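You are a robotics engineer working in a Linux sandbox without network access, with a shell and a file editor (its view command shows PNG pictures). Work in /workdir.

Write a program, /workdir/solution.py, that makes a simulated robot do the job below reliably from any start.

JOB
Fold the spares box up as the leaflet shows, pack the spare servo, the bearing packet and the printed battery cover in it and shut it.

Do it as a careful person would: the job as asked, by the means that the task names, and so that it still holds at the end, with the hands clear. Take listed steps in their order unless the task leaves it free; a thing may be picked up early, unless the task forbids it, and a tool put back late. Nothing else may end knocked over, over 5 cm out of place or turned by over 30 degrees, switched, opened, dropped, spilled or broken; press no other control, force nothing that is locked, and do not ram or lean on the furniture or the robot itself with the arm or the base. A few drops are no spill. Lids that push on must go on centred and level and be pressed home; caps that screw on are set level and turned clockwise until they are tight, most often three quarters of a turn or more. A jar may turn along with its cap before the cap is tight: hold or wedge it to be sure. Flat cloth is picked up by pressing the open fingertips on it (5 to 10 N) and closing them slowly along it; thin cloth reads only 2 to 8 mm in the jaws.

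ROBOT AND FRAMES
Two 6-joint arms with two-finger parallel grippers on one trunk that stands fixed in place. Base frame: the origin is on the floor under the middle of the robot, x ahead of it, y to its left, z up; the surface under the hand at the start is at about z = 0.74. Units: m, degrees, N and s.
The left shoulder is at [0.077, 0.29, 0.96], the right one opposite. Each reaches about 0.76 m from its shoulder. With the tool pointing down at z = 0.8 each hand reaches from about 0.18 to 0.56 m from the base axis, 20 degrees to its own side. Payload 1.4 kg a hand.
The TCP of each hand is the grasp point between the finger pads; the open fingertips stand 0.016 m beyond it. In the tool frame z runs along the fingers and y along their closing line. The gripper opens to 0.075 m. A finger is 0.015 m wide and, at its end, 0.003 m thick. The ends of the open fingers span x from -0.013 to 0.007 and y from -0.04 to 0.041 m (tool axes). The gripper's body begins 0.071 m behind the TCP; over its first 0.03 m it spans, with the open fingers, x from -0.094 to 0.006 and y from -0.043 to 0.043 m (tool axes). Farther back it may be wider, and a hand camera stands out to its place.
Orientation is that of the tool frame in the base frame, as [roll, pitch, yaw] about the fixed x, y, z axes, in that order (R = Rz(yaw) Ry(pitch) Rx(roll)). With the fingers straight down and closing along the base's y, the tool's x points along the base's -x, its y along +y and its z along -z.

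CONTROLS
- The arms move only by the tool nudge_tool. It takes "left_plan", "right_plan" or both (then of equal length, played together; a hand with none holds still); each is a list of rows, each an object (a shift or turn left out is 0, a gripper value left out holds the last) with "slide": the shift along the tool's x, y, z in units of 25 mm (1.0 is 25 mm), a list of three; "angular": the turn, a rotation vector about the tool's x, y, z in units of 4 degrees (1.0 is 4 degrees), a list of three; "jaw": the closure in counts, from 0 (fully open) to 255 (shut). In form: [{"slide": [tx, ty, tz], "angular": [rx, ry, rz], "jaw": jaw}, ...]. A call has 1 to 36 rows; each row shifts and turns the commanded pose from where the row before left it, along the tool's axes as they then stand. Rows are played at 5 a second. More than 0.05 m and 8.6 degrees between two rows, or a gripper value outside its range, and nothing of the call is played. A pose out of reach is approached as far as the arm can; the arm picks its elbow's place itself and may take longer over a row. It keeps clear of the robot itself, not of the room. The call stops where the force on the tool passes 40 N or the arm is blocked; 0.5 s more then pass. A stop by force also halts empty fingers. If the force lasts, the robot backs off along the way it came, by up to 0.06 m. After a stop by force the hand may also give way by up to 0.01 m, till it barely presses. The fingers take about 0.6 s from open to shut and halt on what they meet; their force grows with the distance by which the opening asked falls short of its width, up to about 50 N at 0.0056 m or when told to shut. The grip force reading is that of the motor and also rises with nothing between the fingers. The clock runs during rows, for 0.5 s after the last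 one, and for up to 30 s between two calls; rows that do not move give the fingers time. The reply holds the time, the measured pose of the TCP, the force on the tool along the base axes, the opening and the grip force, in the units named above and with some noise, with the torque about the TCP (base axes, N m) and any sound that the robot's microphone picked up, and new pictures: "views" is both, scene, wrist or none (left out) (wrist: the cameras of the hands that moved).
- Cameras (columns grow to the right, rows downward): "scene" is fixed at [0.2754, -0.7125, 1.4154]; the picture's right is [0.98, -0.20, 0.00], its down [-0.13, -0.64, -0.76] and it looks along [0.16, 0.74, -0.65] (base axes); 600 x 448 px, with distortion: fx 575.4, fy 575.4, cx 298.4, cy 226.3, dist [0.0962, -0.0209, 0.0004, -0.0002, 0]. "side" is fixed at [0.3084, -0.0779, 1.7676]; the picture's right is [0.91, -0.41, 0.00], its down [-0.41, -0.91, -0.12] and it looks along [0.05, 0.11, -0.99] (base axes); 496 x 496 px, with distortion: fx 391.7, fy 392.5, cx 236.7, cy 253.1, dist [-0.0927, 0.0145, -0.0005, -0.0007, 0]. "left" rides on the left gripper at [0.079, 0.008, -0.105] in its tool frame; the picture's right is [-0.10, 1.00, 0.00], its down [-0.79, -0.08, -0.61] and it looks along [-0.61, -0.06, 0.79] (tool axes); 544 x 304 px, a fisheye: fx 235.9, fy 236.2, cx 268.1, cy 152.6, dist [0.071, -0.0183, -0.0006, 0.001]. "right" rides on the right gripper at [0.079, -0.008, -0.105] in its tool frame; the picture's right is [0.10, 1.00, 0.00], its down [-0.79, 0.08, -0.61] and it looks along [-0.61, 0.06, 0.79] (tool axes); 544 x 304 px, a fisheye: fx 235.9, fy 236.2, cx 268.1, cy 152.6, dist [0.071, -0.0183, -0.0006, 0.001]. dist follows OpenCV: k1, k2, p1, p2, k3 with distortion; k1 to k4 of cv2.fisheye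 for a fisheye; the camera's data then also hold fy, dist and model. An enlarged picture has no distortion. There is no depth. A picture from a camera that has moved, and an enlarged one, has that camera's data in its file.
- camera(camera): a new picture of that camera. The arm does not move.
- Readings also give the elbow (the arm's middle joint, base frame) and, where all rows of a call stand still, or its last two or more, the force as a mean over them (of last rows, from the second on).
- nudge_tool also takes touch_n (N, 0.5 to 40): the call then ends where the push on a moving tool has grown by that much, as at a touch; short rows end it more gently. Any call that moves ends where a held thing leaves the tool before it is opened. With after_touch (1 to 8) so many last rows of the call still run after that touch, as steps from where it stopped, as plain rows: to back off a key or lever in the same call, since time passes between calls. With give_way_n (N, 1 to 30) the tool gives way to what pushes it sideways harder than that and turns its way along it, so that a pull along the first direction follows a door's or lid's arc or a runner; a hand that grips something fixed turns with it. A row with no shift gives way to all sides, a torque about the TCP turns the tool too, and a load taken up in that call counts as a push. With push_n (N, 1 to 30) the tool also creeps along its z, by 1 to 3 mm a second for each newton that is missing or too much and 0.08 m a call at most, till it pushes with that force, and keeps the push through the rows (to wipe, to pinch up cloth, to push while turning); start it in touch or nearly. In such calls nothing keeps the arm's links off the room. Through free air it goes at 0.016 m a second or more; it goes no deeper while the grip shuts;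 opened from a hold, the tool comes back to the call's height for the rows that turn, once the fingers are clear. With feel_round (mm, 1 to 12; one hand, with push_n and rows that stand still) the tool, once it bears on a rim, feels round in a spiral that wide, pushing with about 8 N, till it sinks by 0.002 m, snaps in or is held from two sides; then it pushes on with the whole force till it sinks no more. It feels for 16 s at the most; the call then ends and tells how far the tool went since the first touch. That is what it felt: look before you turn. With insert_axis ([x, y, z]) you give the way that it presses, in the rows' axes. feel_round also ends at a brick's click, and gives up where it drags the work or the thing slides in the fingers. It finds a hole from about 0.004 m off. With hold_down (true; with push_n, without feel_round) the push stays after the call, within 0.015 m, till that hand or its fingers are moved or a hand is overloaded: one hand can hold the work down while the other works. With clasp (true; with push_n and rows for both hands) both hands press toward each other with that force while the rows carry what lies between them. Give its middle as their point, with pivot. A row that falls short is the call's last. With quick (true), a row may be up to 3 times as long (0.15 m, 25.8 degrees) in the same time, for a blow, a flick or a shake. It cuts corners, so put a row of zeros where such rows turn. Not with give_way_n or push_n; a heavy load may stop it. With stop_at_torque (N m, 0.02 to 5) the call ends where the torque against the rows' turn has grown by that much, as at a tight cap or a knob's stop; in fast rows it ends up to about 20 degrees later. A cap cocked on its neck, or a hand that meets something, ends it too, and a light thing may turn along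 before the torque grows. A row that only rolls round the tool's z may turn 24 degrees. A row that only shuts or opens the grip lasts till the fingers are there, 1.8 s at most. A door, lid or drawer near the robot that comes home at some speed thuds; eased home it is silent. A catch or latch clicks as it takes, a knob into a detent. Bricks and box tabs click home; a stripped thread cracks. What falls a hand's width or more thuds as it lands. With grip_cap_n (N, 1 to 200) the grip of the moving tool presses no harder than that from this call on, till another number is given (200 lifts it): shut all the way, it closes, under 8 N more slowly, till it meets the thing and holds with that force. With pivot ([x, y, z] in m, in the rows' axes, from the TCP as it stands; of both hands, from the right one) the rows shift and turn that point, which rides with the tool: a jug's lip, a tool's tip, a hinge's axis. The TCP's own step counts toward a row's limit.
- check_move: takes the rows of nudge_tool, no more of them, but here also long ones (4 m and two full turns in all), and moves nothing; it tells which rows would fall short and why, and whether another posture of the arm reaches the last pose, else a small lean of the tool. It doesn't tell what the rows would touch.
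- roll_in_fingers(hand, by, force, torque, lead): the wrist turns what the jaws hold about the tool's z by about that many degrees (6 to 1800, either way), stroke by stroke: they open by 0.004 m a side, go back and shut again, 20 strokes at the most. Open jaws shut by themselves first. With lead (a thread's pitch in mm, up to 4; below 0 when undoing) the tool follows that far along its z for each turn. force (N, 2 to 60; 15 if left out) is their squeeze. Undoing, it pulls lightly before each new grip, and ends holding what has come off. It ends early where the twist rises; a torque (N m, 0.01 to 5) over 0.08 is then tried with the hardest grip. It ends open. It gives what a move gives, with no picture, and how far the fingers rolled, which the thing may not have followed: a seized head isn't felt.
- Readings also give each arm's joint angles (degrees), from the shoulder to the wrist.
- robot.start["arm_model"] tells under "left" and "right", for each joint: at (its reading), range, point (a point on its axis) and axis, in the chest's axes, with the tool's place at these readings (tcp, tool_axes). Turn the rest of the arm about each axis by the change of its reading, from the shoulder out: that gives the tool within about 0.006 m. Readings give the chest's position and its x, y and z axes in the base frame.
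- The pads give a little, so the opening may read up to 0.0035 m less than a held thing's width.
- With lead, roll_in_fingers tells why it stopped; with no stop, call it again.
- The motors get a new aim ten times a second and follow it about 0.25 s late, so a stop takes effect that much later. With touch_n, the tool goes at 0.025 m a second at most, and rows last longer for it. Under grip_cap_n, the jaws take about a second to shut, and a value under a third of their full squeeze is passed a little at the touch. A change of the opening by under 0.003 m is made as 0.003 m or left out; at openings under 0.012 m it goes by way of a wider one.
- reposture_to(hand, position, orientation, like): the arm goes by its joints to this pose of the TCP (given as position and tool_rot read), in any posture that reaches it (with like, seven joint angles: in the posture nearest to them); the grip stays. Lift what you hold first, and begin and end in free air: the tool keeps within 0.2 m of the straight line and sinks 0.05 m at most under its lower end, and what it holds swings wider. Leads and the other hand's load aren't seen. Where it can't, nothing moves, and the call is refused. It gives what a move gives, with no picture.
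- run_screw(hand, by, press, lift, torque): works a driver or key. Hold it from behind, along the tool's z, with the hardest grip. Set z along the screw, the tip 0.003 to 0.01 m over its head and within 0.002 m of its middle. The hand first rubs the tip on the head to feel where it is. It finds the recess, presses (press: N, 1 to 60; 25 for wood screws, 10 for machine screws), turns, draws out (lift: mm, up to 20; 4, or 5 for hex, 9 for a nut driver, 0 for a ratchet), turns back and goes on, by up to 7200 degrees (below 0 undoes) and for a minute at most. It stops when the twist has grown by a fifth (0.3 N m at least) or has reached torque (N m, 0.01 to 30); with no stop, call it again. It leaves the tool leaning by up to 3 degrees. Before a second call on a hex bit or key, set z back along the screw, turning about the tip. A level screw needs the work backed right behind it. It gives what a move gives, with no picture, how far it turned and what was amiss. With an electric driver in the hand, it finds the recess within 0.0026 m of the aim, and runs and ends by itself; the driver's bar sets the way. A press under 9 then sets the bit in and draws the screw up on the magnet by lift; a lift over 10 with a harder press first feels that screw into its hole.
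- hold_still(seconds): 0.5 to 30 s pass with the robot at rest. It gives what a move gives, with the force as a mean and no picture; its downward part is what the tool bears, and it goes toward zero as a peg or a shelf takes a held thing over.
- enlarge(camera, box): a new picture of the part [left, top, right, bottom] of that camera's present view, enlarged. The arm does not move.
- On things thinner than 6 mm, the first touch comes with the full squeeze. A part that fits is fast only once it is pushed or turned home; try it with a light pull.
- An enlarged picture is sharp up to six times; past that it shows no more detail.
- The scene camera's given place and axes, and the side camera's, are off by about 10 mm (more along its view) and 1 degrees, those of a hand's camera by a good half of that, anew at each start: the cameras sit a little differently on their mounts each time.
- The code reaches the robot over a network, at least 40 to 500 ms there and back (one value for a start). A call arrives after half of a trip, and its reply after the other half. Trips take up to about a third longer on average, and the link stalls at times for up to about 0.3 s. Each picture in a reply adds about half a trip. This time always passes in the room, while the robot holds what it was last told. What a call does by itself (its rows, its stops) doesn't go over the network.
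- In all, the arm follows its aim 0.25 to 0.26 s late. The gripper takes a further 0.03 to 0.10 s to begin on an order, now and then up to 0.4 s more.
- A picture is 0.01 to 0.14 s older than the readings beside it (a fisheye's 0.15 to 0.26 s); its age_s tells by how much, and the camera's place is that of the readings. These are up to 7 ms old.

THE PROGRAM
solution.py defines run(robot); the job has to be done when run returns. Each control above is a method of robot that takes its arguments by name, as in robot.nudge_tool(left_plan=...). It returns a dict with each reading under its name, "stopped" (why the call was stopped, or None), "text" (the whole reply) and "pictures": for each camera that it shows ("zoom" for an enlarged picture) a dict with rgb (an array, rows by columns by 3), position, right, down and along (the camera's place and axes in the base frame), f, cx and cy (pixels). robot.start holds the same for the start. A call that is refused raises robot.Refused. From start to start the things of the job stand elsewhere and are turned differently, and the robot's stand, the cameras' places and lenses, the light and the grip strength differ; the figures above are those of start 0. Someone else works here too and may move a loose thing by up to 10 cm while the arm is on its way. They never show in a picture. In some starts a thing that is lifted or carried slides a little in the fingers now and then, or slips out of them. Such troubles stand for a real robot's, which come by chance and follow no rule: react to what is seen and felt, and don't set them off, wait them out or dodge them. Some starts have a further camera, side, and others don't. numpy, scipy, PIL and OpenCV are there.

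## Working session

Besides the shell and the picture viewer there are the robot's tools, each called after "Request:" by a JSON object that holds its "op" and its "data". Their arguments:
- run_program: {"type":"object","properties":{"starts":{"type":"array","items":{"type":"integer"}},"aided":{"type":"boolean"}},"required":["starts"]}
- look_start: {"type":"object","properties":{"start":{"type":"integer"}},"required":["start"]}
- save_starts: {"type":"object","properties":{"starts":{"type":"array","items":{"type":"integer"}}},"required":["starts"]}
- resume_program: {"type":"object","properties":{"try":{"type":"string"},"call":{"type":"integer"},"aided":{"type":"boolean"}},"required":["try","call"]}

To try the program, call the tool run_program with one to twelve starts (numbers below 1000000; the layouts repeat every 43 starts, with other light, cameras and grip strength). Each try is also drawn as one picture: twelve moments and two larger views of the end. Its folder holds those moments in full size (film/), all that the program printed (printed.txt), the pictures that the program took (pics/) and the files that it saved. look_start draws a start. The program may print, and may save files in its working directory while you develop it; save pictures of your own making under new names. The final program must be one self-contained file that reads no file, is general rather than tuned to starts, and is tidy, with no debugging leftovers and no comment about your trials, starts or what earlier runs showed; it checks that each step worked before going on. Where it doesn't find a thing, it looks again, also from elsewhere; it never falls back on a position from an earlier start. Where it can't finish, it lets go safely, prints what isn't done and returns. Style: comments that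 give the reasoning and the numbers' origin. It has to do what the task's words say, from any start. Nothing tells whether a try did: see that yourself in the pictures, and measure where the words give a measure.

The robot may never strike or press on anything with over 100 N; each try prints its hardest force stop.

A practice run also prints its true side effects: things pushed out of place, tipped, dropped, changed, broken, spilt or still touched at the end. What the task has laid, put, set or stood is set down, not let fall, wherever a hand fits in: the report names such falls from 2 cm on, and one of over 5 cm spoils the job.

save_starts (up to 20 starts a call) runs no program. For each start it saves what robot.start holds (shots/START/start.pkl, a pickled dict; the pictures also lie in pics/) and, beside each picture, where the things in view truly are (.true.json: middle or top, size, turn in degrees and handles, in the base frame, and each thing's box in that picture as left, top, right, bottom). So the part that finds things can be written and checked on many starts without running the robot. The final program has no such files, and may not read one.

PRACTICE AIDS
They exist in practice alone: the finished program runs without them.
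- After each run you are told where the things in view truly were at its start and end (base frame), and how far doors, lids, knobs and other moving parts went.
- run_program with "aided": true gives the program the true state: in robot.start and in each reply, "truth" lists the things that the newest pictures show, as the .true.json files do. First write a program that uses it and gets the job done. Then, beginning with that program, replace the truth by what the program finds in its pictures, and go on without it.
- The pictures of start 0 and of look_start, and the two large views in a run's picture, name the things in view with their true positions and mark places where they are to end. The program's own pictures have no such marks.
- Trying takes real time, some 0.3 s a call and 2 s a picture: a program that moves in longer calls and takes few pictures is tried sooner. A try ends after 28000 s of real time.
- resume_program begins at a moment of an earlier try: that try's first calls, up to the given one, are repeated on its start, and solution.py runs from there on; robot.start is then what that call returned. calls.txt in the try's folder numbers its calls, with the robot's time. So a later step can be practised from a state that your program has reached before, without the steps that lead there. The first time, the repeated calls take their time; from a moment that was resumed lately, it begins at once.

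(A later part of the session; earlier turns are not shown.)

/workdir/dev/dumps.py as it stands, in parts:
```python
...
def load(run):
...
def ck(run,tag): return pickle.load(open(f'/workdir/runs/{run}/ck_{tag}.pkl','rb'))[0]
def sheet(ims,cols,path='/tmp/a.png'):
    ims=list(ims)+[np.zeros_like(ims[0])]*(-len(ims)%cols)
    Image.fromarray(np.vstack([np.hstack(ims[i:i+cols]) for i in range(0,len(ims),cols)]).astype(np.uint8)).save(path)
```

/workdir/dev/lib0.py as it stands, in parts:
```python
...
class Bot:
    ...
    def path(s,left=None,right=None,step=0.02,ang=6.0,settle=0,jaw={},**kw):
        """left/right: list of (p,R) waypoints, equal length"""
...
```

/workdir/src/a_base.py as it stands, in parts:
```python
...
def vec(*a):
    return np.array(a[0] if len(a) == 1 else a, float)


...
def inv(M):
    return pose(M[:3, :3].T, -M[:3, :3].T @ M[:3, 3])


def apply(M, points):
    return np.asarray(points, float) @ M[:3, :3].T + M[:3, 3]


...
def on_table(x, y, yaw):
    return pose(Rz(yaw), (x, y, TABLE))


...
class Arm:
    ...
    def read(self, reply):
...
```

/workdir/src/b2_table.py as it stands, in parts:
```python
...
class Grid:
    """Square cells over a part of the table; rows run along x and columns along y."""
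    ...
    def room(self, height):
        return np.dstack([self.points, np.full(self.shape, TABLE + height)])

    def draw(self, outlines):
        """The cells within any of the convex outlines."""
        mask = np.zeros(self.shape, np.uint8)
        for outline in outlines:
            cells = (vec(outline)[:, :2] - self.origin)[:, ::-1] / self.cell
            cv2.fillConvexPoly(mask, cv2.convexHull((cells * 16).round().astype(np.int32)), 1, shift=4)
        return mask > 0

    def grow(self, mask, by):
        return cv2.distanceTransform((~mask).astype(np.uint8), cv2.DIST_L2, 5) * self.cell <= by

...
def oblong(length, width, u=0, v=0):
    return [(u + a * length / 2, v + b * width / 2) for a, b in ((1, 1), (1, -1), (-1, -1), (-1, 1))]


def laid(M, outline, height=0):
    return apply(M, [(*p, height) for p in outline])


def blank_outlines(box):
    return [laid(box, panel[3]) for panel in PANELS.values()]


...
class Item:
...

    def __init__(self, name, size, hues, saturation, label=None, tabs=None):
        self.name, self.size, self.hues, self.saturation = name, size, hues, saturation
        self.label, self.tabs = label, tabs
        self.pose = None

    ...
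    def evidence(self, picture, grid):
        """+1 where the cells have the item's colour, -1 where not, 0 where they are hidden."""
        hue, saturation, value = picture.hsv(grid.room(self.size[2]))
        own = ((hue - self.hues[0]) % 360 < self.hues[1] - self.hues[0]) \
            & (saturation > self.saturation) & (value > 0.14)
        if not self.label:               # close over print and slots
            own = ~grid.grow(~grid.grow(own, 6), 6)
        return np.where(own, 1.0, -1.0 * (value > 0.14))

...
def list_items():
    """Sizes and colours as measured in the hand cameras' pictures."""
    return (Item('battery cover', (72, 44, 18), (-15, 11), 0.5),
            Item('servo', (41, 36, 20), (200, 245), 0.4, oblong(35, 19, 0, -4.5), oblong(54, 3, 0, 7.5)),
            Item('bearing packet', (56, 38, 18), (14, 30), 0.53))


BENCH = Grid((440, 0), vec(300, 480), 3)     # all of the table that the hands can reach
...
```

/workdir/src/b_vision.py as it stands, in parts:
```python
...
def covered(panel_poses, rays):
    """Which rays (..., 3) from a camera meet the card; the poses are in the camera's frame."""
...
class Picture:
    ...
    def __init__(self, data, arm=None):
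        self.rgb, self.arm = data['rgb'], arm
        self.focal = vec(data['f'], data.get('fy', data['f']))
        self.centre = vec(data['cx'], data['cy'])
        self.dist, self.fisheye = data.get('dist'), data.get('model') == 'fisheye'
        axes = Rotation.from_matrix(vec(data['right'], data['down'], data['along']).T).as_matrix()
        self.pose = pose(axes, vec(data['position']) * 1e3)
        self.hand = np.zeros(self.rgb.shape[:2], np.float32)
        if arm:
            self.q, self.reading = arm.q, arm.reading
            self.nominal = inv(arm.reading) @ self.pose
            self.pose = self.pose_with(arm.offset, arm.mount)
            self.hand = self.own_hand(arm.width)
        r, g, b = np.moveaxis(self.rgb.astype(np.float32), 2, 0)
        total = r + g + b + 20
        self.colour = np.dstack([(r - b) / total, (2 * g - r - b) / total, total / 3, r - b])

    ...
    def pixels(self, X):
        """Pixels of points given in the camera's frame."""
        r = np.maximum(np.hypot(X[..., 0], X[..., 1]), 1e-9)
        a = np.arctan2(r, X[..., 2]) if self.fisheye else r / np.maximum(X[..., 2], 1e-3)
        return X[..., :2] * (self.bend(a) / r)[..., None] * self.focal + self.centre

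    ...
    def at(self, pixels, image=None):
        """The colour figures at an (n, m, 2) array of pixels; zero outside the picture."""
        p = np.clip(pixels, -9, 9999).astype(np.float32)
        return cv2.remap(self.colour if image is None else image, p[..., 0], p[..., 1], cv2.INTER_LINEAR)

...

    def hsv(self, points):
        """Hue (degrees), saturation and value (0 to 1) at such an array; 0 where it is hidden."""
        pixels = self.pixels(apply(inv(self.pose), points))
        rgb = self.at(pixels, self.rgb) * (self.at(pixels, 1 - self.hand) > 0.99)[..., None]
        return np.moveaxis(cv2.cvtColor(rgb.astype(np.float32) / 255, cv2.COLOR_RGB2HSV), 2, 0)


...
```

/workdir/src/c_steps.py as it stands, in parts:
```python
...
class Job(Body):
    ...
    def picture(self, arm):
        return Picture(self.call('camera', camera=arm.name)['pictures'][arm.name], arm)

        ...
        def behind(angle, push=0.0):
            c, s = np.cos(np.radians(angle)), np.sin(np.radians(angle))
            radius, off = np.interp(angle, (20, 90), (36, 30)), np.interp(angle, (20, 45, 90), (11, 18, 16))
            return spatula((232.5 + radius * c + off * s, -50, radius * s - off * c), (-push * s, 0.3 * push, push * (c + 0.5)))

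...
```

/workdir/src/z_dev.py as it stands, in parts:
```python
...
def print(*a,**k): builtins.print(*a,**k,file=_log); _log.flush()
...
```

```bash
cd /workdir && cat src/c_steps.py
```

```text
# ----------------------------------------------------------------------- job
# Hand poses are written for the right hand and mirrored for the left.

def tips(u, v, z, R=DOWN, finger=0.0):
    """The hand's pose that puts the point `finger` mm along the closing line at (u, v, z)."""
    return pose(R, vec(u, v, z) - R[:, 1] * finger)


def mirrored(arm, M):
    return MIRROR @ M @ MIRROR if arm.side > 0 else M


PARK = tips(290, -270, 900, Rx(10) @ DOWN)
OUTER, INNER = -OPEN / 2, OPEN / 2
FORWARD = Ry(-42) @ Rx(28) @ Rz(90) @ DOWN


class Job(Body):

    def __init__(self, robot):
        super().__init__(robot)
        self.box = None
        self.angles = {}

    def other(self, arm):
        return self.left if arm is self.right else self.right

    def at(self, arm, *place, **options):
        """A pose given in the box's frame."""
        return self.box @ mirrored(arm, tips(*place, **options))

    def picture(self, arm):
        return Picture(self.call('camera', camera=arm.name)['pictures'][arm.name], arm)

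    def view_from(self, places):
        """Takes the hands to {arm: pose} and returns their cameras' pictures from there."""
        self.move({arm: [Way(M, OPEN)] for arm, M in places.items()}, step=35, turn=7, rest=3, views='wrist')
        shown = self.reply.get('pictures', {})
        return [Picture(shown[arm.name], arm) if arm.name in shown else self.picture(arm) for arm in places]

    def survey(self):
        """Pictures of the table from above; what the fingers hide in one, the next one shows."""
        return [picture for M in (tips(250, -140, 960), tips(390, -200, 930), PARK)
                for picture in self.view_from({arm: mirrored(arm, M) for arm in self.arms})]

    def park(self, *arms):
        self.move({arm: [Way(mirrored(arm, PARK), OPEN)] for arm in arms}, step=35, turn=7)

    def rise(self, *arms, height=95):
        self.move({arm: [pose(arm.aim[:3, :3], (*arm.aim[:2, 3], max(arm.aim[2, 3], TABLE + height)))]
                   for arm in arms}, step=25)

    def learn_arms(self):
        pictures = self.survey()
        self.box, score = match_blank(pictures, on_table(400, 0, 0), 200, 60)
        self.note(f'blank {score:.2f}')
        for arm in self.arms:
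            for M in (tips(300, -80, 950), tips(360, -120, 815, Rx(-18) @ DOWN),
                      tips(360, -30, 820, Rx(45) @ DOWN), tips(460, -90, 820, Ry(-15) @ DOWN),
                      tips(340, -40, 825, Rz(90) @ DOWN), tips(340, -60, 830, Rx(35) @ Rz(90) @ DOWN)):
                pictures += self.view_from({arm: mirrored(arm, M)})
            self.park(arm)
        self.box, share = calibrate(pictures, self.box)
        for arm in self.arms:
            arm.aim_q = arm.aim_q + arm.offset
            arm.aim = arm.forward(arm.aim_q)[0]
        return share

    def look(self, arms, doubts={}, slip=10.0):
        pictures = [self.picture(arm) for arm in arms]
        self.box, self.angles, sigma, count = track(pictures, self.box, self.angles, doubts, slip)
        return sigma, count

    def drag(self, goal):
        arm = self.right if self.box[1, 3] < 0 else self.left
        self.move({arm: [self.at(arm, 0, -20, 90), self.at(arm, 0, -20, 12)]}, step=25)
        self.move({arm: [self.at(arm, 0, -20, -7)]}, step=4)
        self.note('pressed', arm)
        held = inv(arm.now) @ self.box
        for _ in range(3):
            left = goal @ inv(self.box)
            self.move({arm: [left @ arm.aim]}, step=8, turn=3, rest=1)
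            M = arm.now @ held
            self.box = on_table(*(M[:2, 3]), yaw_of(M))
            self.note('drag', arm)
        self.move({arm: [self.at(arm, 0, -20, -5), self.at(arm, 0, -20, 15)]}, step=8)
        self.note('off', arm)
        self.move({arm: [self.at(arm, -50, -60, 150)]}, step=30, rest=2)
        self.look([arm], slip=15)

    def way(self, arm, place, R=DOWN, width=None, finger=0.0, force=(0, 0, 0)):
        """A waypoint given in the box's frame, for the right hand or mirrored for the left."""
        force = self.box[:3, :3] @ (vec(force) * (1, -arm.side, 1))
        return Way(self.at(arm, *place, R, finger), width, force, -finger * arm.side)

    def tip(self, arm, finger=0.0):
        """Where a point of the closing line is, in the box's frame as the right hand has it."""
        return apply(mirrored(arm, inv(self.box) @ arm.now), (0, finger, 0))

    def hold(self, arm, u=0, v=-40, lean=0, force=22, width=56):
        """Presses the card down with two fingertips, the hand leaning out of the other's way."""
        R = Ry(-lean) @ Rx(30) @ Rz(90) @ DOWN
        self.move({arm: [self.way(arm, p, R, width) for p in ((u, v - 30, 110), (u, v, 50), (u, v, 12))]}, step=30, turn=7)
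        self.move({arm: [self.way(arm, (u, v, 1), R)]}, step=3)
        self.move({arm: [self.way(arm, (u, v, 0), R, force=(0, 0, -force))]})
        self.note('hold', arm)

    def unhold(self, arm):
        self.move({arm: [pose(p=(0, 0, 2)) @ arm.aim, pose(p=(0, 0, 50)) @ arm.aim,
                         pose(p=(0, 30 * arm.side, 110)) @ arm.aim]}, step=15)

    def fold_up(self, arm, u, hinge, depth, length, most, lean=0, extra=0):
        """Folds a panel that lies flat, from v = -hinge to depth mm farther out, to `most` degrees."""

        def finger(angle, radius, tilt, along=0.0, across=0.0, down=0.0, width=OPEN):
            c, s = np.cos(np.radians(angle)), np.sin(np.radians(angle))
            R = Rx(tilt) @ Ry(-lean * np.clip(angle / 90 - 0.5, 0, 1)) @ DOWN
            return self.way(arm, (u, -hinge - radius * c, radius * s), R, width, -width / 2,
                            (0, along * c + across * s, across * c - along * s - down))

        def slipped():
            _, v, z = self.tip(arm, OUTER)
            self.note(f'r {depth - np.hypot(v + hinge, z):.0f}', arm)
            return np.hypot(v + hinge, z) < depth - 10

        self.move({arm: [finger(40, depth + 45, 9)]}, step=30, turn=7)
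        for stroke in range(6):
            self.move({arm: [finger(14, depth + 9, 9)]})
            self.move({arm: [finger(0, depth + 5, 9), finger(0, depth + 5, 9, down=4)]}, step=3)
            self.move({arm: [finger(0, depth, 9, along=8, down=4)]}, step=2, rest=1)
            self.move({arm: [finger(a, depth, 9 + 0.6 * a, along=7, across=length / depth * min(a / 13, 1))
                             for a in (5, 12, 19, 26, 33)]}, turn=8)
            if not slipped():
                break
            self.move({arm: [finger(40, depth + 20, 15)]})
            self.note('back', arm)
        else:
            raise Failed('lift')
        radius = depth - 10
        arc = [finger(a, radius, np.interp(a, (130, 170), (25, 15)), width=20,
                      across=1.1 * length / radius + extra * np.clip((a - 130) / 25, 0, 1))
               for a in np.linspace(55, most, 12)]
        self.move({arm: arc}, step=7, rest=3)
        self.note('most', arm)
        self.move({arm: [finger(a, radius + 2, 25, width=20) for a in np.linspace(most - 20, 65, 5)]
                   + [finger(60, depth + 45, 25)]}, step=14)
        self.note('folded', arm)

    def on_wall(self, arm, side, u, z, width=None, R=DOWN, ear=(0, 0), press=0):
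        """A waypoint with the jaws astride a side wall that stands at `side` degrees, or astride
        its ear = (end, angle)."""
        M = about((0, -86, CARD / 2), Rx(90 - side)) @ about((59.7 * ear[0], -86, 0), Rz(ear[0] * ear[1])) \
            @ tips(u, -86, z, R)
        return Way(self.box @ mirrored(arm, M), width, (0, 0, -press))

    def turn_ear(self, arm, end, start, most, R=DOWN, out=45):
        """Takes an ear by its faces, the jaws set for `start` degrees, and turns it to `most`."""
        name = f"{arm.name} {'back' if end > 0 else 'front'} ear"
        side, first = self.angles[arm.name + ' side'], self.angles.get(name, 0)

        def jaws(side, angle, z, width, askew=0):
            return self.on_wall(arm, side, end * (59.7 + out), z, width, Rz(end * askew) @ R, (end, angle))

        self.move({arm: [self.way(arm, (70 * end, -90, 110)), jaws(side, first, 100, 44, start - first),
                         jaws(side, first, 70, 44, start - first)]}, step=30, turn=8)
        self.move({arm: [jaws(side, first, 24, 44, start - first)]}, step=12)
        self.move({arm: [jaws(side, start, 24, 0)]}, step=3, rest=4, grip_cap_n=200)
        self.note('gripped', arm)
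        self.move({arm: [jaws(83, a, 24, 0) for a in np.linspace(start, most, int((most - start) / 6) + 1)]}, turn=7, rest=2)
        self.note('turned', arm)
        rest = 0.545 * (most - 7.5)
        self.move({arm: [jaws(80, a, 24, 0) for a in np.linspace(most, rest, int((most - rest) / 7) + 1)]}, turn=8)
        self.move({arm: [jaws(side, rest, 24, 24), jaws(side, rest, 24, 24), jaws(side, rest, 85, 24)]}, step=18)
        self.note('ear', arm)

    def pinch_ear(self, arm, end):
        wall = -86 - 54 * np.cos(np.radians(self.angles[arm.name + ' side']))

        def jaws(inward, width, z=26, outer=wall - 7, push=0):
            return self.way(arm, (end * (60 - inward), outer, z), DOWN, width, -width / 2, (-end * push, 0, 0))

        self.move({arm: [jaws(-45, 42, 95), jaws(-45, 42)]}, step=18, turn=8)
        self.move({arm: [jaws(-20, 42), jaws(5, 44, push=2.5), jaws(38, 44, push=2)]}, step=6)
        self.note('ear c', arm)
        self.move({arm: [jaws(40, 24, outer=-92), jaws(42, 0, outer=-89)]}, step=6, rest=4, grip_cap_n=25)
        self.note('ear d', arm)
        self.move({arm: [jaws(38, 42), jaws(5, 46), jaws(-14, 46), jaws(-14, 46, 95)]}, step=12)
        self.note('ear', arm)

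    def crease_front(self, goal, most=75):
        """Both hands take the sides and tip the box onto its front wall."""
        R, side = Ry(10) @ DOWN, {arm: self.angles[arm.name + ' side'] for arm in self.arms}

        def both(legs, **options):
            self.move({arm: legs(arm) for arm in self.arms}, **options)

        both(lambda arm: [self.on_wall(arm, side[arm], 0, z, 40, R) for z in (100, 65)], step=30, turn=7)
        both(lambda arm: [self.on_wall(arm, side[arm], 0, 24, 40, R)], step=12)
        both(lambda arm: [self.on_wall(arm, side[arm], 0, 24, 0, R)], rest=4, grip_cap_n=200)
        both(lambda arm: [self.on_wall(arm, 88, 0, 24, 0, R)])
        self.note('walls', *self.arms)
        held = {arm: inv(self.box) @ arm.aim for arm in self.arms}

        def tipped(arm, box, angle):
            M = box @ pose(p=(120 * (1 - np.cos(np.radians(angle))), 0, 0)) @ about((-62, 0, CARD / 2), Ry(-angle))
            return Way(M @ held[arm], force=(0, 0, -angle / 40))

        both(lambda arm: [tipped(arm, self.box, a) for a in np.linspace(0, most, 19)], rest=2)
        self.note('tipped', *self.arms)
        both(lambda arm: [tipped(arm, goal, a) for a in np.linspace(most, 0, 16)], rest=1)
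        self.box = goal
        both(lambda arm: [self.on_wall(arm, 88, 0, z, w, R) for z, w in ((24, 0), (24, 36), (24, 36), (95, 36))])
        self.note('creased', *self.arms)

    def grip_wall(self, arm, press=12):
        """Takes a side wall from above, stands it upright and presses it onto the table."""
        R, side = Ry(10) @ DOWN, self.angles[arm.name + ' side']
        self.move({arm: [self.on_wall(arm, side, 0, z, 40, R) for z in (100, 65)]}, step=30, turn=7)
        self.move({arm: [self.on_wall(arm, side, 0, 24, 40, R)]}, step=12)
        self.move({arm: [self.on_wall(arm, side, 0, 24, 0, R)]}, rest=4, grip_cap_n=200)
        self.move({arm: [self.on_wall(arm, 92, 0, 24, 0, R, press=press)]})
        self.note('wall', arm)

    def let_go(self, arm, side=88):
        R = Ry(10) @ DOWN
        self.move({arm: [self.on_wall(arm, side, 0, z, w, R) for z, w in ((24, 0), (24, 36), (24, 36), (95, 36))]})

    def roll_front(self, arm, v=-45):
        """One hand raises the front wall and rolls the inner wall over it till the tabs lock."""

        def far_tip(u, z, width, lean=0, tilt=20, push=(0, 0)):
            return self.way(arm, (u, v, z), Ry(-lean) @ Rx(tilt) @ Rz(90) @ DOWN, width, -width / 2, (push[0], 0, push[1]))

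        def rolled(angle, radius):
            s, c, half = np.sin(np.radians(angle)), np.cos(np.radians(angle)), np.radians(angle / 2)
            u = -62 + 5 * np.sin(half) + radius * s - 2.3 * c
            z = 54.8 + 5 * np.cos(half) + radius * c + 2.3 * s
            push = min(40 + 4 * angle, 160) / radius
            width = u + 64 + 14 * np.clip((135 - angle) / 25, 0, 1)
            return far_tip(u, z, max(width, 0), np.interp(angle, (0, 120), (12, 0)),
                           push=(push * c if c > 0 else 0, -push * s))

        self.move({arm: [far_tip(-168, 110, 0, 10, 10), far_tip(-168, 54, 0, 10, 10)]}, step=20, turn=7)
        self.note('before', arm)
        self.move({arm: [far_tip(-141, 62, 0, 12, 15), far_tip(-111, 88, 0, 12, push=(1, 0)),
                         far_tip(-88, 100, 0, 12, push=(1.5, 0)), rolled(0, 44)]}, step=7)
        self.note('raised', arm)
        for first in (0, 30, 60, 90, 120):
            self.move({arm: [rolled(a, np.interp(a, (60, 150), (44, 38))) for a in (first + 10, first + 20, first + 30)]}, step=4)
            self.note(f'roll {first + 30}', arm)
        self.move({arm: [far_tip(-49, 19, 16)]}, step=3, grip_cap_n=200)
        self.note('near', arm)
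        self.move({arm: [far_tip(-60, 19, 0)]}, step=2, rest=3)
        self.note('shut', arm)
        self.move({arm: [far_tip(-60, 19, 0)]}, rest=3, grip_cap_n=16)
        self.note('light', arm)
        for z, f in ((17, 12), (13, 20), (9, 22)):
            self.move({arm: [far_tip(-59.5, z, 0, push=(0, -f))]}, step=2, rest=1)
            self.note(f'down {z}', arm)
        self.move({arm: [far_tip(-59.5, 12, 0)]})
        self.move({arm: [Way(width=30), Way(width=30), Way(width=30)]})
        self.note('open', arm)
        self.rise(arm, height=90)

    def carry(self, arm, goal):
        """Slides the box, held by a side wall, to a new place."""
        self.move({arm: [goal @ inv(self.box) @ arm.aim]}, step=8, turn=3, rest=1)
        self.box = goal

    def crease_flap(self, arm, holder):
        """The holder, on a side wall, tips the box; the other hand gets under the flap and folds it."""

        def spatula(place, force=(0, 0, 0)):
            return self.way(arm, place, Rz(-25) @ Rx(65) @ DOWN, OPEN, OUTER, force)

        def behind(angle, push=0.0):
            c, s = np.cos(np.radians(angle)), np.sin(np.radians(angle))
            radius, off = np.interp(angle, (20, 90), (36, 30)), np.interp(angle, (20, 45, 90), (11, 18, 16))
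            return spatula((232.5 + radius * c + off * s, -50, radius * s - off * c), (-push * s, 0.3 * push, push * (c + 0.5)))

        upright = holder.aim
        tipped = self.box @ about((-62, 0, 0), Ry(-7)) @ inv(self.box) @ upright
        self.move({holder: [tipped]}, turn=3)
        self.move({arm: [spatula(p) for p in ((230, -130, 90), (252, -100, 12))]}, step=25, turn=7)
        self.move({arm: [spatula((272, -50, 5))]}, step=8, rest=1)
        self.note('under', arm)
        self.move({holder: [upright]}, turn=3)
        self.let_go(holder, 90)
        self.note('let go', arm)
        self.hold(holder, 160, -30, lean=5, width=30)
        self.note('on finger', arm)
        for a in (40, 55, 65, 72, 79, 86):
            self.move({arm: [behind(a, 2)]}, step=5, rest=2)
            self.note(f'flap {a} {self.tip(arm, OUTER)}', arm)
            if self.true_angles()['flap'] > 84: break
        self.move({arm: [behind(45), spatula((262, -105, 25)), spatula((240, -130, 90))]}, step=14)
        self.note('flap', arm)

    def crease_back(self, arm, goal, most=88):
        """Takes a side wall and tips the box onto its back wall."""
        R = Ry(-54) @ DOWN
        self.move({arm: [self.on_wall(arm, 90, 20, z, 36, R) for z in (110, 70)]}, step=30, turn=7)
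        self.move({arm: [self.on_wall(arm, 90, 20, 30, 36, R)]}, step=12)
        self.move({arm: [self.on_wall(arm, 90, 20, 30, 0, R)]}, rest=4, grip_cap_n=200)
        self.note('wall', arm)
        held = inv(self.box) @ arm.aim

        def tipped(box, angle):
            shift = (240 - box[0, 3]) * (1 - np.cos(np.radians(angle))) / (1 - np.cos(np.radians(most)))
            M = box @ pose(p=(shift, 0, 0)) @ about((62, 0, CARD / 2), Ry(angle))
            return Way(M @ held, force=(0, 0, -angle / 25))

        self.move({arm: [tipped(self.box, a) for a in np.linspace(0, most, 19)]}, rest=2)
        self.note('tipped', arm)
        self.move({arm: [tipped(goal, a) for a in np.linspace(most, 0, 16)]}, rest=1)
        self.box = goal
        self.move({arm: [self.on_wall(arm, 90, 20, z, w, R) for z, w in ((30, 0), (30, 36), (30, 36), (110, 36))]})
        self.note('creased', arm)

    def swing_lid(self, pusher, holder, v=58):
        """One hand backs the front wall while the other brings the lid over."""

        def brace(u, z, v=v):
            return self.way(holder, (u, v, z), FORWARD, 0)

        def under(angle, v=-v):
            c, s = np.cos(np.radians(angle)), np.sin(np.radians(angle))
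            radius = np.interp(angle, (17, 90), (160, 150))
            return self.way(pusher, (62 + radius * c, v, radius * s), Rz(np.interp(angle, (45, 90), (-20, 5))) @ Rx(60) @ DOWN, 0)

        self.move({holder: [brace(-70, 120, -60), brace(-74, 75), brace(-74, 46)]}, step=25, turn=7)
        self.move({holder: [brace(-66, 46)]}, step=3, rest=1)
        self.note('held', holder)
        self.cheat()
        first = max(self.angles['back'] - 14, 5)
        self.move({pusher: [under(40, -150)]}, step=25, turn=7)
        self.note(f'aside {pusher.q}', pusher)
        self.move({pusher: [under(first, -115)]}, step=12, turn=7)
        self.note(f'entry {pusher.q}', pusher)
        self.move({pusher: [under(a) for a in np.linspace(first, 75, 8)]}, step=8)
        self.note('chain', pusher, holder)
        self.move({pusher: [self.on_lid(pusher, a, -v) for a in np.linspace(87, 38, 8)]}, step=6)
        self.note('over', pusher, holder)
        self.move({holder: [brace(-76, 46), brace(-78, 50, -105), brace(-85, 125, -110)]}, step=20)
        self.move({pusher: [self.on_lid(pusher, a, -v) for a in (34,)]}, step=6)
        self.note('down', pusher)

    def on_lid(self, arm, rise, v, press=0):
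        c, s = np.cos(np.radians(rise)), np.sin(np.radians(rise))
        off, radius = 2.5 + 4.5 * s, np.interp(rise, (45, 80), (86, 100))
        R = Rz(np.interp(rise, (60, 90), (15, 5))) @ Rx(np.interp(rise, (0, 40), (40, 60))) @ DOWN
        return self.way(arm, (62 - radius * c + off * s, v, 54.8 + radius * s + off * c), R,
                        force=(-np.interp(rise, (30, 50), (0, 1)), 0, -press - np.interp(rise, (0, 60, 90), (2, 1.5, 0))))

    def tuck_flap(self, arm, backer, v=25):
        rest = self.angles['flap']

        def along(a):
            return vec(-np.cos(np.radians(a)), 0, np.sin(np.radians(a)))

        def on_flap(rise, bend, off=0.0, width=36):
            push = -70 / 32 * np.clip((bend - rest) / (90 - rest), 0, 1) * along(rise - bend + 90)
            place = vec(63, v, 54.8) + 116.5 * along(rise) + 33 * along(rise - bend) + (4 + off) * along(rise - bend + 90)
            return self.way(arm, place, FORWARD, width, width / 2, push)

        def on_top(rise, radius, width, push=0):
            place = vec(63, v, 54.8) + radius * along(rise) + 4 * along(rise + 90)
            return self.way(arm, place, FORWARD, width, -width / 2, (0, 0, -push))

        def back(u, z=44, push=0):
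            return self.way(backer, (u, -v, z), Rz(15) @ Rx(45) @ DOWN, 0, force=(-push, 0, 0))

        def tell(tag):
            t = self.true_angles()
            M = fold(t)['flap']
            P, Q = (apply(inv(self.true_box()) @ arm.now, (0, s * arm.width / 2, 0)) for s in (-1, 1))
            p = apply(inv(M), P)
            self.note(f"{tag} r{p[0] - 232.5:.0f} off{-p[2]:.0f} end{apply(M, (279, 0, 0))[[0, 2]].round()} P{P[[0, 2]].round()} Q{Q[[0, 2]].round()}", arm, backer)
            return t['back'] < 80

        self.move({arm: [self.way(arm, (-75, -40, 155), FORWARD, 36), on_flap(31, rest, 15)]}, step=20, turn=7)
        self.move({arm: [on_flap(31, rest)]}, step=4, rest=1)
        tell('touch')
        self.move({backer: [self.on_lid(backer, a, -58, -2) for a in (38, 48)], arm: [on_flap(31, rest + 10)] * 2}, step=5)
        tell('handed')
        self.move({backer: [back(70, 125), back(92, 80), back(86)]}, step=20, turn=7)
        self.move({backer: [back(73)]}, step=3, rest=1)
        tell('backed')
        for rise, bend, width in ((31, 75, 36), (31, 92, 36), (30, 103, 36), (27, 106, 34), (23, 101, 28)):
            self.move({arm: [on_flap(rise, bend, width=width)], backer: [back(73, push=1)]}, step=3, rest=1)
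            if tell(f'{rise} {bend:.0f}'): return
        self.move({backer: [back(82), back(80, 80), self.on_lid(backer, 36, -58, -2)]}, step=15)
        if tell('came'): return
        self.move({backer: [self.on_lid(backer, 17, -58)]}, step=4, rest=1)
        if tell('on lid'): return
        self.snap((-30, 0, 70), 70)
        self.move({arm: [arm.aim @ pose(p=(0, 0, -25)), self.way(arm, (-85, -30, 130), FORWARD)]}, step=10)
        if tell('released'): return
        for rise, f in ((10, 0), (4, 1), (2, 1)):
            self.move({backer: [self.on_lid(backer, rise, -58, f)]}, step=3, rest=1)
            tell(f'press {rise}')
        self.snap((-30, 0, 70), 70)
        for rise in (3, 10, 30):
            self.move({backer: [self.on_lid(backer, rise, -58, -2)]}, step=5, rest=1)
            tell(f'lift {rise}')
```

```bash
cd /workdir && for f in dev/x7.py dev/x8.py dev/x14.py dev/x15.py dev/x16.py dev/dumps.py dev/dry.py /tmp/t2.py lg mk.sh; do echo "#### $f"; cat $f; done; ls runs | tail -15
```

```text
#### dev/x7.py
def experiment(robot):
    j=begin(robot,'/workdir/runs/035_start6/ck_tipped.pkl'); L,R=j.arms
    j.cheat(); j.grip_wall(L)
    j.cheat(); j.roll_front(R)
    j.park(R); j.let_go(L); j.park(L); j.snap(); j.note('end'); j.save('front')
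#### dev/x8.py
def experiment(robot):
    j=begin(robot,'/workdir/runs/021_start6/ck_drag.pkl'); L,R=j.arms
    j.cheat(); j.hold(L); j.cheat(); j.fold_up(R,0,86,54,120,168,extra=7); j.park(R); j.unhold(L); j.park(L)
    j.cheat(); j.hold(R); j.cheat(); j.fold_up(L,0,86,54,120,161,extra=5); j.park(L); j.unhold(R); j.park(R); j.save('sides')
    for arm in (L,R):
        o=j.other(arm); j.cheat(); j.hold(o,-88,width=30,force=22)
        j.cheat(); j.turn_ear(arm,1,j.angles[arm.name+' back ear'],120,out=30)
        j.cheat(); j.pinch_ear(arm,1)
        j.park(arm); j.unhold(o); j.park(o)
    j.save('back')
    for arm in (R,L):
        o=j.other(arm); j.cheat(); j.hold(o,112,width=30,force=22)
        j.cheat(); j.turn_ear(arm,-1,j.angles[arm.name+' front ear'],60)
        j.cheat(); j.turn_ear(arm,-1,55,167,Rz(180)@DOWN,42)
        j.park(arm); j.unhold(o); j.park(o)
    j.snap(); j.note('end'); j.save('ears')
#### dev/x14.py
def experiment(robot):
    j=begin(robot,'/workdir/runs/038_start6/ck_front.pkl'); L,R=j.arms; j.quiet='fr in top Lbe Lfe Ls Rbe Rfe Rs'.split()
    j.cheat(); j.grip_wall(L,press=0); j.carry(L,on_table(305,0,0)); j.note('carried',L)
    j.crease_flap(R,L); j.park(R); j.save('flap')
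    if j.true_angles()['flap']<30: return
    for arm in (R,L):
        o=j.other(arm)
        if arm is R: j.unhold(o)
        j.cheat(); j.hold(o,170,lean=5)
        j.cheat(); j.fold_up(arm,182,82.4,47.1,106,176,lean=12,extra=3); j.park(arm); j.unhold(o); j.park(o)
    j.note('wings'); j.save('wings')
    j.cheat(); j.grip_wall(L,press=0); j.carry(L,on_table(350,0,0)); j.let_go(L,90); j.note('carried',L)
    j.cheat(); j.crease_back(L,on_table(375,0,0)); j.park(L); j.note('back'); j.save('open')
    j.cheat(); true_pack(j); j.note('packed'); j.save('packed')
    j.cheat(); j.swing_lid(R,L); j.snap((0,0,60),90); j.save('swung')
    j.cheat(); j.tuck_flap(L,R); j.snap((0,0,30),90); j.park(L,R); j.note('parked'); j.call('hold_still',seconds=30); j.snap((0,0,30),90); j.note('end'); j.save('shut')
#### dev/x15.py
def experiment(robot):
    j=begin(robot,'/workdir/runs/054_start6/ck_packed.pkl'); L,R=j.arms; j.quiet='fr in top Lbe Lfe Ls Rbe Rfe Rs'.split()
    j.cheat(); j.swing_lid(R,L); j.save('swung')
    j.cheat(); j.tuck_flap(L,R); j.snap((0,0,30),90); j.park(L,R); j.note('parked'); j.call('hold_still',seconds=30); j.snap((0,0,30),90); j.note('end'); j.save('shut')
#### dev/x16.py
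def experiment(robot):
    j=begin(robot); t0=time.time(); share=j.learn_arms(); j.note(f'cal {share:.2f} {time.time()-t0:.0f}s')
    j.X=j.box@inv(j.true_box()); print([ (a.offset,gap(np.eye(4),a.mount)) for a in j.arms]); j.save('cal')
#### dev/dumps.py
from dry import *
from PIL import Image
NAME={'front wall':'front','wall top':'top','inner wall':'inner','back wall':'back','left lid wing':'left wing','right lid wing':'right wing','lid flap':'flap'}
def load(run):
    shots,ad=pickle.load(open(f'/workdir/runs/{run}/dump.pkl','rb')); arms={}
    for d in ad: a=Arm.__new__(Arm); a.__dict__.update(d); a.trace=[]; arms[a.name]=a
    P=[]
    for s in shots:
        a=arms[s['arm']]; a.q,a.reading,a.width=s['q'],s['reading'],s['width']; p=Picture(s['data'],a); p.s=s
        p.true={NAME.get(n[11:],n[11:]):t['now'] for n,t in s['truth'].items() if n.startswith('spares box ') and 'now' in t}
        P.append(p)
    return P,arms
def ck(run,tag): return pickle.load(open(f'/workdir/runs/{run}/ck_{tag}.pkl','rb'))[0]
def sheet(ims,cols,path='/tmp/a.png'):
    ims=list(ims)+[np.zeros_like(ims[0])]*(-len(ims)%cols)
    Image.fromarray(np.vstack([np.hstack(ims[i:i+cols]) for i in range(0,len(ims),cols)]).astype(np.uint8)).save(path)
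#### dev/dry.py
"""dry run: IK only. usage: from dry import *"""
import os,pickle,sys
os.chdir('/tmp')
src=''.join(open(f'/workdir/src/{n}.py').read() for n in ('a_base','b_vision','b2_table','c_steps'))
exec(src,globals())
np.set_printoptions(precision=1,suppress=True,linewidth=200)
_row=Arm.row
def _checked(self,target,wrench):
    q,miss=self.solve(target,self.aim_q); self.trace.append((miss,q[2],np.minimum(q-self.range[:,0],self.range[:,1]-q).min(),*target[:3,3])); return _row(self,target,wrench)
Arm.row=_checked
class Dry(Job):
    def __init__(s,start=6):
        class Rb: pass
        r=Rb(); r.start=pickle.load(open(f'/workdir/shots/{start}/start.pkl','rb')); Job.__init__(s,r); s.out=[]
        for a in s.arms: a.trace=[]
    def call(s,control,**k):
        for a in s.arms: a.q=a.aim_q.copy(); a.reading=a.forward(a.q)[0]
        s.reply={'stopped':None,'text':''}; return s.reply
    def note(s,tag,*a):
        for a in s.arms:
            if a.trace:
                t=vec(a.trace); a.trace=[]
                if t[:,0].max()>1 or t[:,1].min()<45 or t[:,2].min()<6: s.out.append(f'{tag[:10]}:{a.name[0]} miss{t[:,0].max():.0f} el{t[:,1].min():.0f} lim{t[:,2].min():.0f}')
    def cheat(s): pass
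    def snap(s,*a): pass
    def true_angles(s): return {'back':90,'flap':90}
    def true_box(s): return s.box
#### /tmp/t2.py
import sys,time; sys.path.insert(0,'/workdir/dev')
from dumps import *
ims=[]
for s in (0,1,2,4,5,7,9,11,13,19):
    P,arms=load(f'061_start{s}'); c=ck(f'061_start{s}','cal'); box=c['box']; items=list_items(); o=str(s); t0=time.time()
    for it,n in zip(items,('printed battery cover','spare servo','bearing packet')):
        ok=locate(it,P[:6],allowed=lambda M:np.linalg.norm(M[:2,3]-box[:2,3])<330)
        t=c['truth'][n]; T=c['X']@on_table(*vec(t['centre'][:2])*1e3,t['yaw']+(90 if n[0]=='p' else 0))
        d=gap(T,it.pose); o+=f' | {it.score:.2f} {d[:2]} {(d[5]+90)%180-90:.0f}'
    free,busy=free_table(P[:6],box,items); print(o,f'{time.time()-t0:.1f}s')
    im=np.median([p.at(p.pixels(apply(inv(p.pose),BENCH.room(0))),p.rgb) for p in P[:6]],0)
    im[busy]=(255,0,255); im[free]=im[free]*0.6+vec(0,90,0); ims.append(im[::-1,::-1])
sheet(ims,4)
#### lg
#!/bin/sh
d=$(ls -d runs/* | tail -1); n=${d%%_*}; for x in ${n}_*; do echo "# $x"; sed -e "s/ [LR]w?\?=9[45]//g" -e "s/ z0 t0//" -e "s/  */ /g" -e "s/\.\([] ]\)/\1/g" -e "s/-0\([] ]\)/0\1/g" $x/log.txt | cut -c1-${1:-260}; done
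#### mk.sh
#!/bin/sh
cat src/a_base.py src/b_vision.py src/b2_table.py src/c_steps.py src/z_dev.py dev/$1.py > solution.py && python3 -m py_compile solution.py
056_start6
057_start6
058_start6
059_start6
060_start6
061_start0
061_start1
061_start11
061_start13
061_start19
061_start2
061_start4
061_start5
061_start7
061_start9
```

```bash
cd /workdir && cat > /tmp/t3.py <<'E'
import sys,time; sys.path.insert(0,'/workdir/dev')
from dumps import *
ims=[]
for s in (0,1,2,4,5,7,9,11,13,19):
    P,arms=load(f'061_start{s}'); c=ck(f'061_start{s}','cal'); box=c['box']
    t=c['truth']['bearing packet']; T=c['X']@on_table(*vec(t['centre'][:2])*1e3,t['yaw'])
    g=Grid(T[:2,3],60,1); o=f'{s} {T[:2,3].round()}'
    for p in P[0:6:2]:
        im=p.at(p.pixels(apply(inv(p.pose),g.room(18))),p.rgb); ims.append(im[::-1,::-1])
        h,sa,v=p.hsv(g.room(18)); m=g.draw([laid(T,oblong(46,28))])&(v>0.14)
        H,S,V=p.hsv(BENCH.room(0)); cm=BENCH.draw(blank_outlines(box))&(V>0.25)
        if m.sum()>50: o+=f' | P {np.median(h[m]):.0f} {np.median(sa[m]):.2f} {np.median(v[m]):.2f} C {np.median(H[cm]):.0f} {np.median(S[cm]):.2f} {np.median(V[cm]):.2f}'
    print(o)
sheet(ims,9)
E
python3 /tmp/t3.py
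```

```text
0 [399. 188.] | P 27 0.48 0.98 C 36 0.38 0.64 | P 27 0.58 0.87 C 36 0.39 0.55 | P 27 0.55 0.95 C 36 0.38 0.62
1 [418. 286.] | P 28 0.51 0.88 C 41 0.29 0.55 | P 27 0.43 0.78 C 41 0.30 0.48
2 [328. 212.] | P 25 0.58 0.80 C 32 0.41 0.52 | P 25 0.56 0.84 C 32 0.42 0.52 | P 25 0.57 0.78 C 32 0.42 0.50
4 [389. 147.] | P 25 0.54 0.80 C 34 0.38 0.53 | P 26 0.58 0.79 C 34 0.39 0.54 | P 25 0.58 0.80 C 34 0.38 0.53
5 [532. 111.] | P 44 0.16 0.99 C 33 0.36 0.80
7 [332. 207.] | P 24 0.60 0.70 C 31 0.39 0.51 | P 24 0.59 0.76 C 31 0.39 0.56 | P 24 0.57 0.74 C 31 0.38 0.56
9 [697. 117.] | P 21 0.41 0.87 C 32 0.40 0.61 | P 22 0.48 0.89 C 33 0.39 0.74 | P 23 0.47 0.79 C 32 0.40 0.68
11 [575. 241.] | P 26 0.33 0.97 C 37 0.38 0.67 | P 27 0.42 0.89 C 37 0.39 0.62 | P 27 0.36 0.88 C 37 0.38 0.62
13 [512.  90.] | P 26 0.50 0.84 C 36 0.44 0.55 | P 27 0.67 0.84 C 35 0.44 0.51
19 [508. 137.] | P 37 0.28 1.00 C 34 0.42 0.62 | P 28 0.48 0.95 C 34 0.43 0.52 | P 29 0.51 1.00 C 34 0.42 0.56
```

View /tmp/a.png

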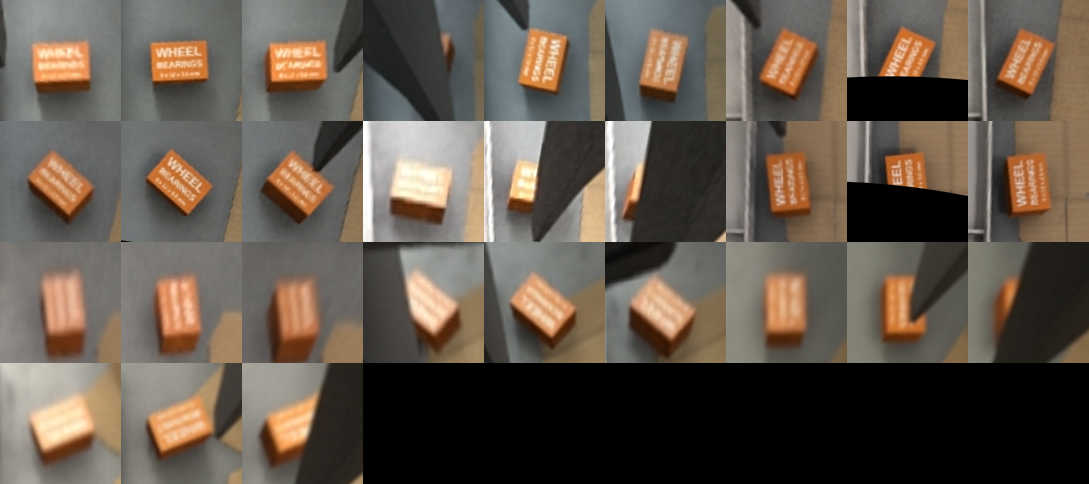

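```bash
cd /workdir && python3 - <<'E'
import re
p='src/b2_table.py'; s=open(p).read()
s=s.replace('''        hue, saturation, value = picture.hsv(grid.room(self.size[2]))
        own = ((hue - self.hues[0]) % 360 < self.hues[1] - self.hues[0]) \\
            & (saturation > self.saturation) & (value > 0.14)
''','''        points = grid.room(self.size[2])
        hue, saturation, value = picture.hsv(points)
        own = ((hue - self.hues[0]) % 360 < self.hues[1] - self.hues[0]) \\
            & (saturation > self.saturation) & (value > 0.14)
        if self.pales:
            # Blur and glare turn orange to tan, which counts wherever no card lies behind.
            own |= (np.abs(hue - 32) < 20) & (saturation > np.where(value > 0.9, 0.1, 0.27)) \\
                & (value > 0.3) & ~grid.grow(picture.shows_card(points), 8)
''')
s=s.replace("label=None, tabs=None):","label=None, tabs=None, pales=False):").replace("self.label, self.tabs = label, tabs","self.label, self.tabs, self.pales = label, tabs, pales")
s=s.replace("(14, 30), 0.53))","(14, 30), 0.52, pales=True))")
open(p,'w').write(s)
p='src/b_vision.py'; s=open(p).read()
s=s.replace('''    def hsv(self, points):''','''    def shows_card(self, points):
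        """Which of the points lie in line with a part of the box."""
        view = inv(self.pose)
        return covered({name: view @ M for name, M in self.panels.items()}, apply(view, points))

    def hsv(self, points):''')
s=s.replace("        self.rgb, self.arm = data['rgb'], arm\n","        self.rgb, self.arm = data['rgb'], arm\n        self.panels = {}                 # the box's panels in the room, where they are known\n")
open(p,'w').write(s)
E
sed -i 's/items=list_items(); o=str(s)/items=list_items(); [setattr(p,"panels",{n:box for n in PANELS}) for p in P]; o=str(s)/' /tmp/t2.py && python3 /tmp/t2.py
```

```text
0 | 0.86 [-2.7 -3.5] 1 | 0.78 [-2.7  2.3] 0 | 0.93 [-0.2  2. ] -0 4.0s
1 | 0.86 [-2.5 -1.2] -1 | 0.84 [-1.1 -1.4] 0 | 0.93 [0.6 1.4] -0 2.9s
2 | 0.84 [-4.9 -3.8] 0 | 0.81 [-1.8 -1.9] -3 | 0.93 [0.5 2.1] 0 1.9s
4 | 0.87 [-2.  -2.1] -1 | 0.82 [-3.3 -0.6] 0 | 0.95 [0.1 1. ] 0 3.3s
5 | 0.81 [-2.8 -0.3] -0 | 0.77 [-4.6  2.6] 1 | 0.94 [-2.6  1. ] 2 2.6s
7 | 0.86 [ 0.2 -0.1] 0 | 0.74 [ 1.2 -1.7] -0 | 0.91 [-0.8 -1.3] -0 3.2s
9 | 0.83 [ 0.  -1.9] 3 | 0.83 [ 0.9 -1.4] 2 | 0.92 [-2.3  1.9] 2 2.0s
11 | 0.87 [-2.2 -2.2] 1 | 0.78 [-3.3 -1.2] 1 | 0.82 [-1.2 -0.7] -2 2.6s
13 | 0.88 [-4.2 -1.8] 1 | 0.80 [ 3.  -1.2] 4 | 0.88 [-2.3 -5.6] 0 1.9s
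19 | 0.91 [-1.4 -2. ] -2 | 0.84 [ 1.8 -2.2] 2 | 0.94 [ 0.5 -3.8] -3 2.0s<string>:629: RuntimeWarning: overflow encountered in multiply
```

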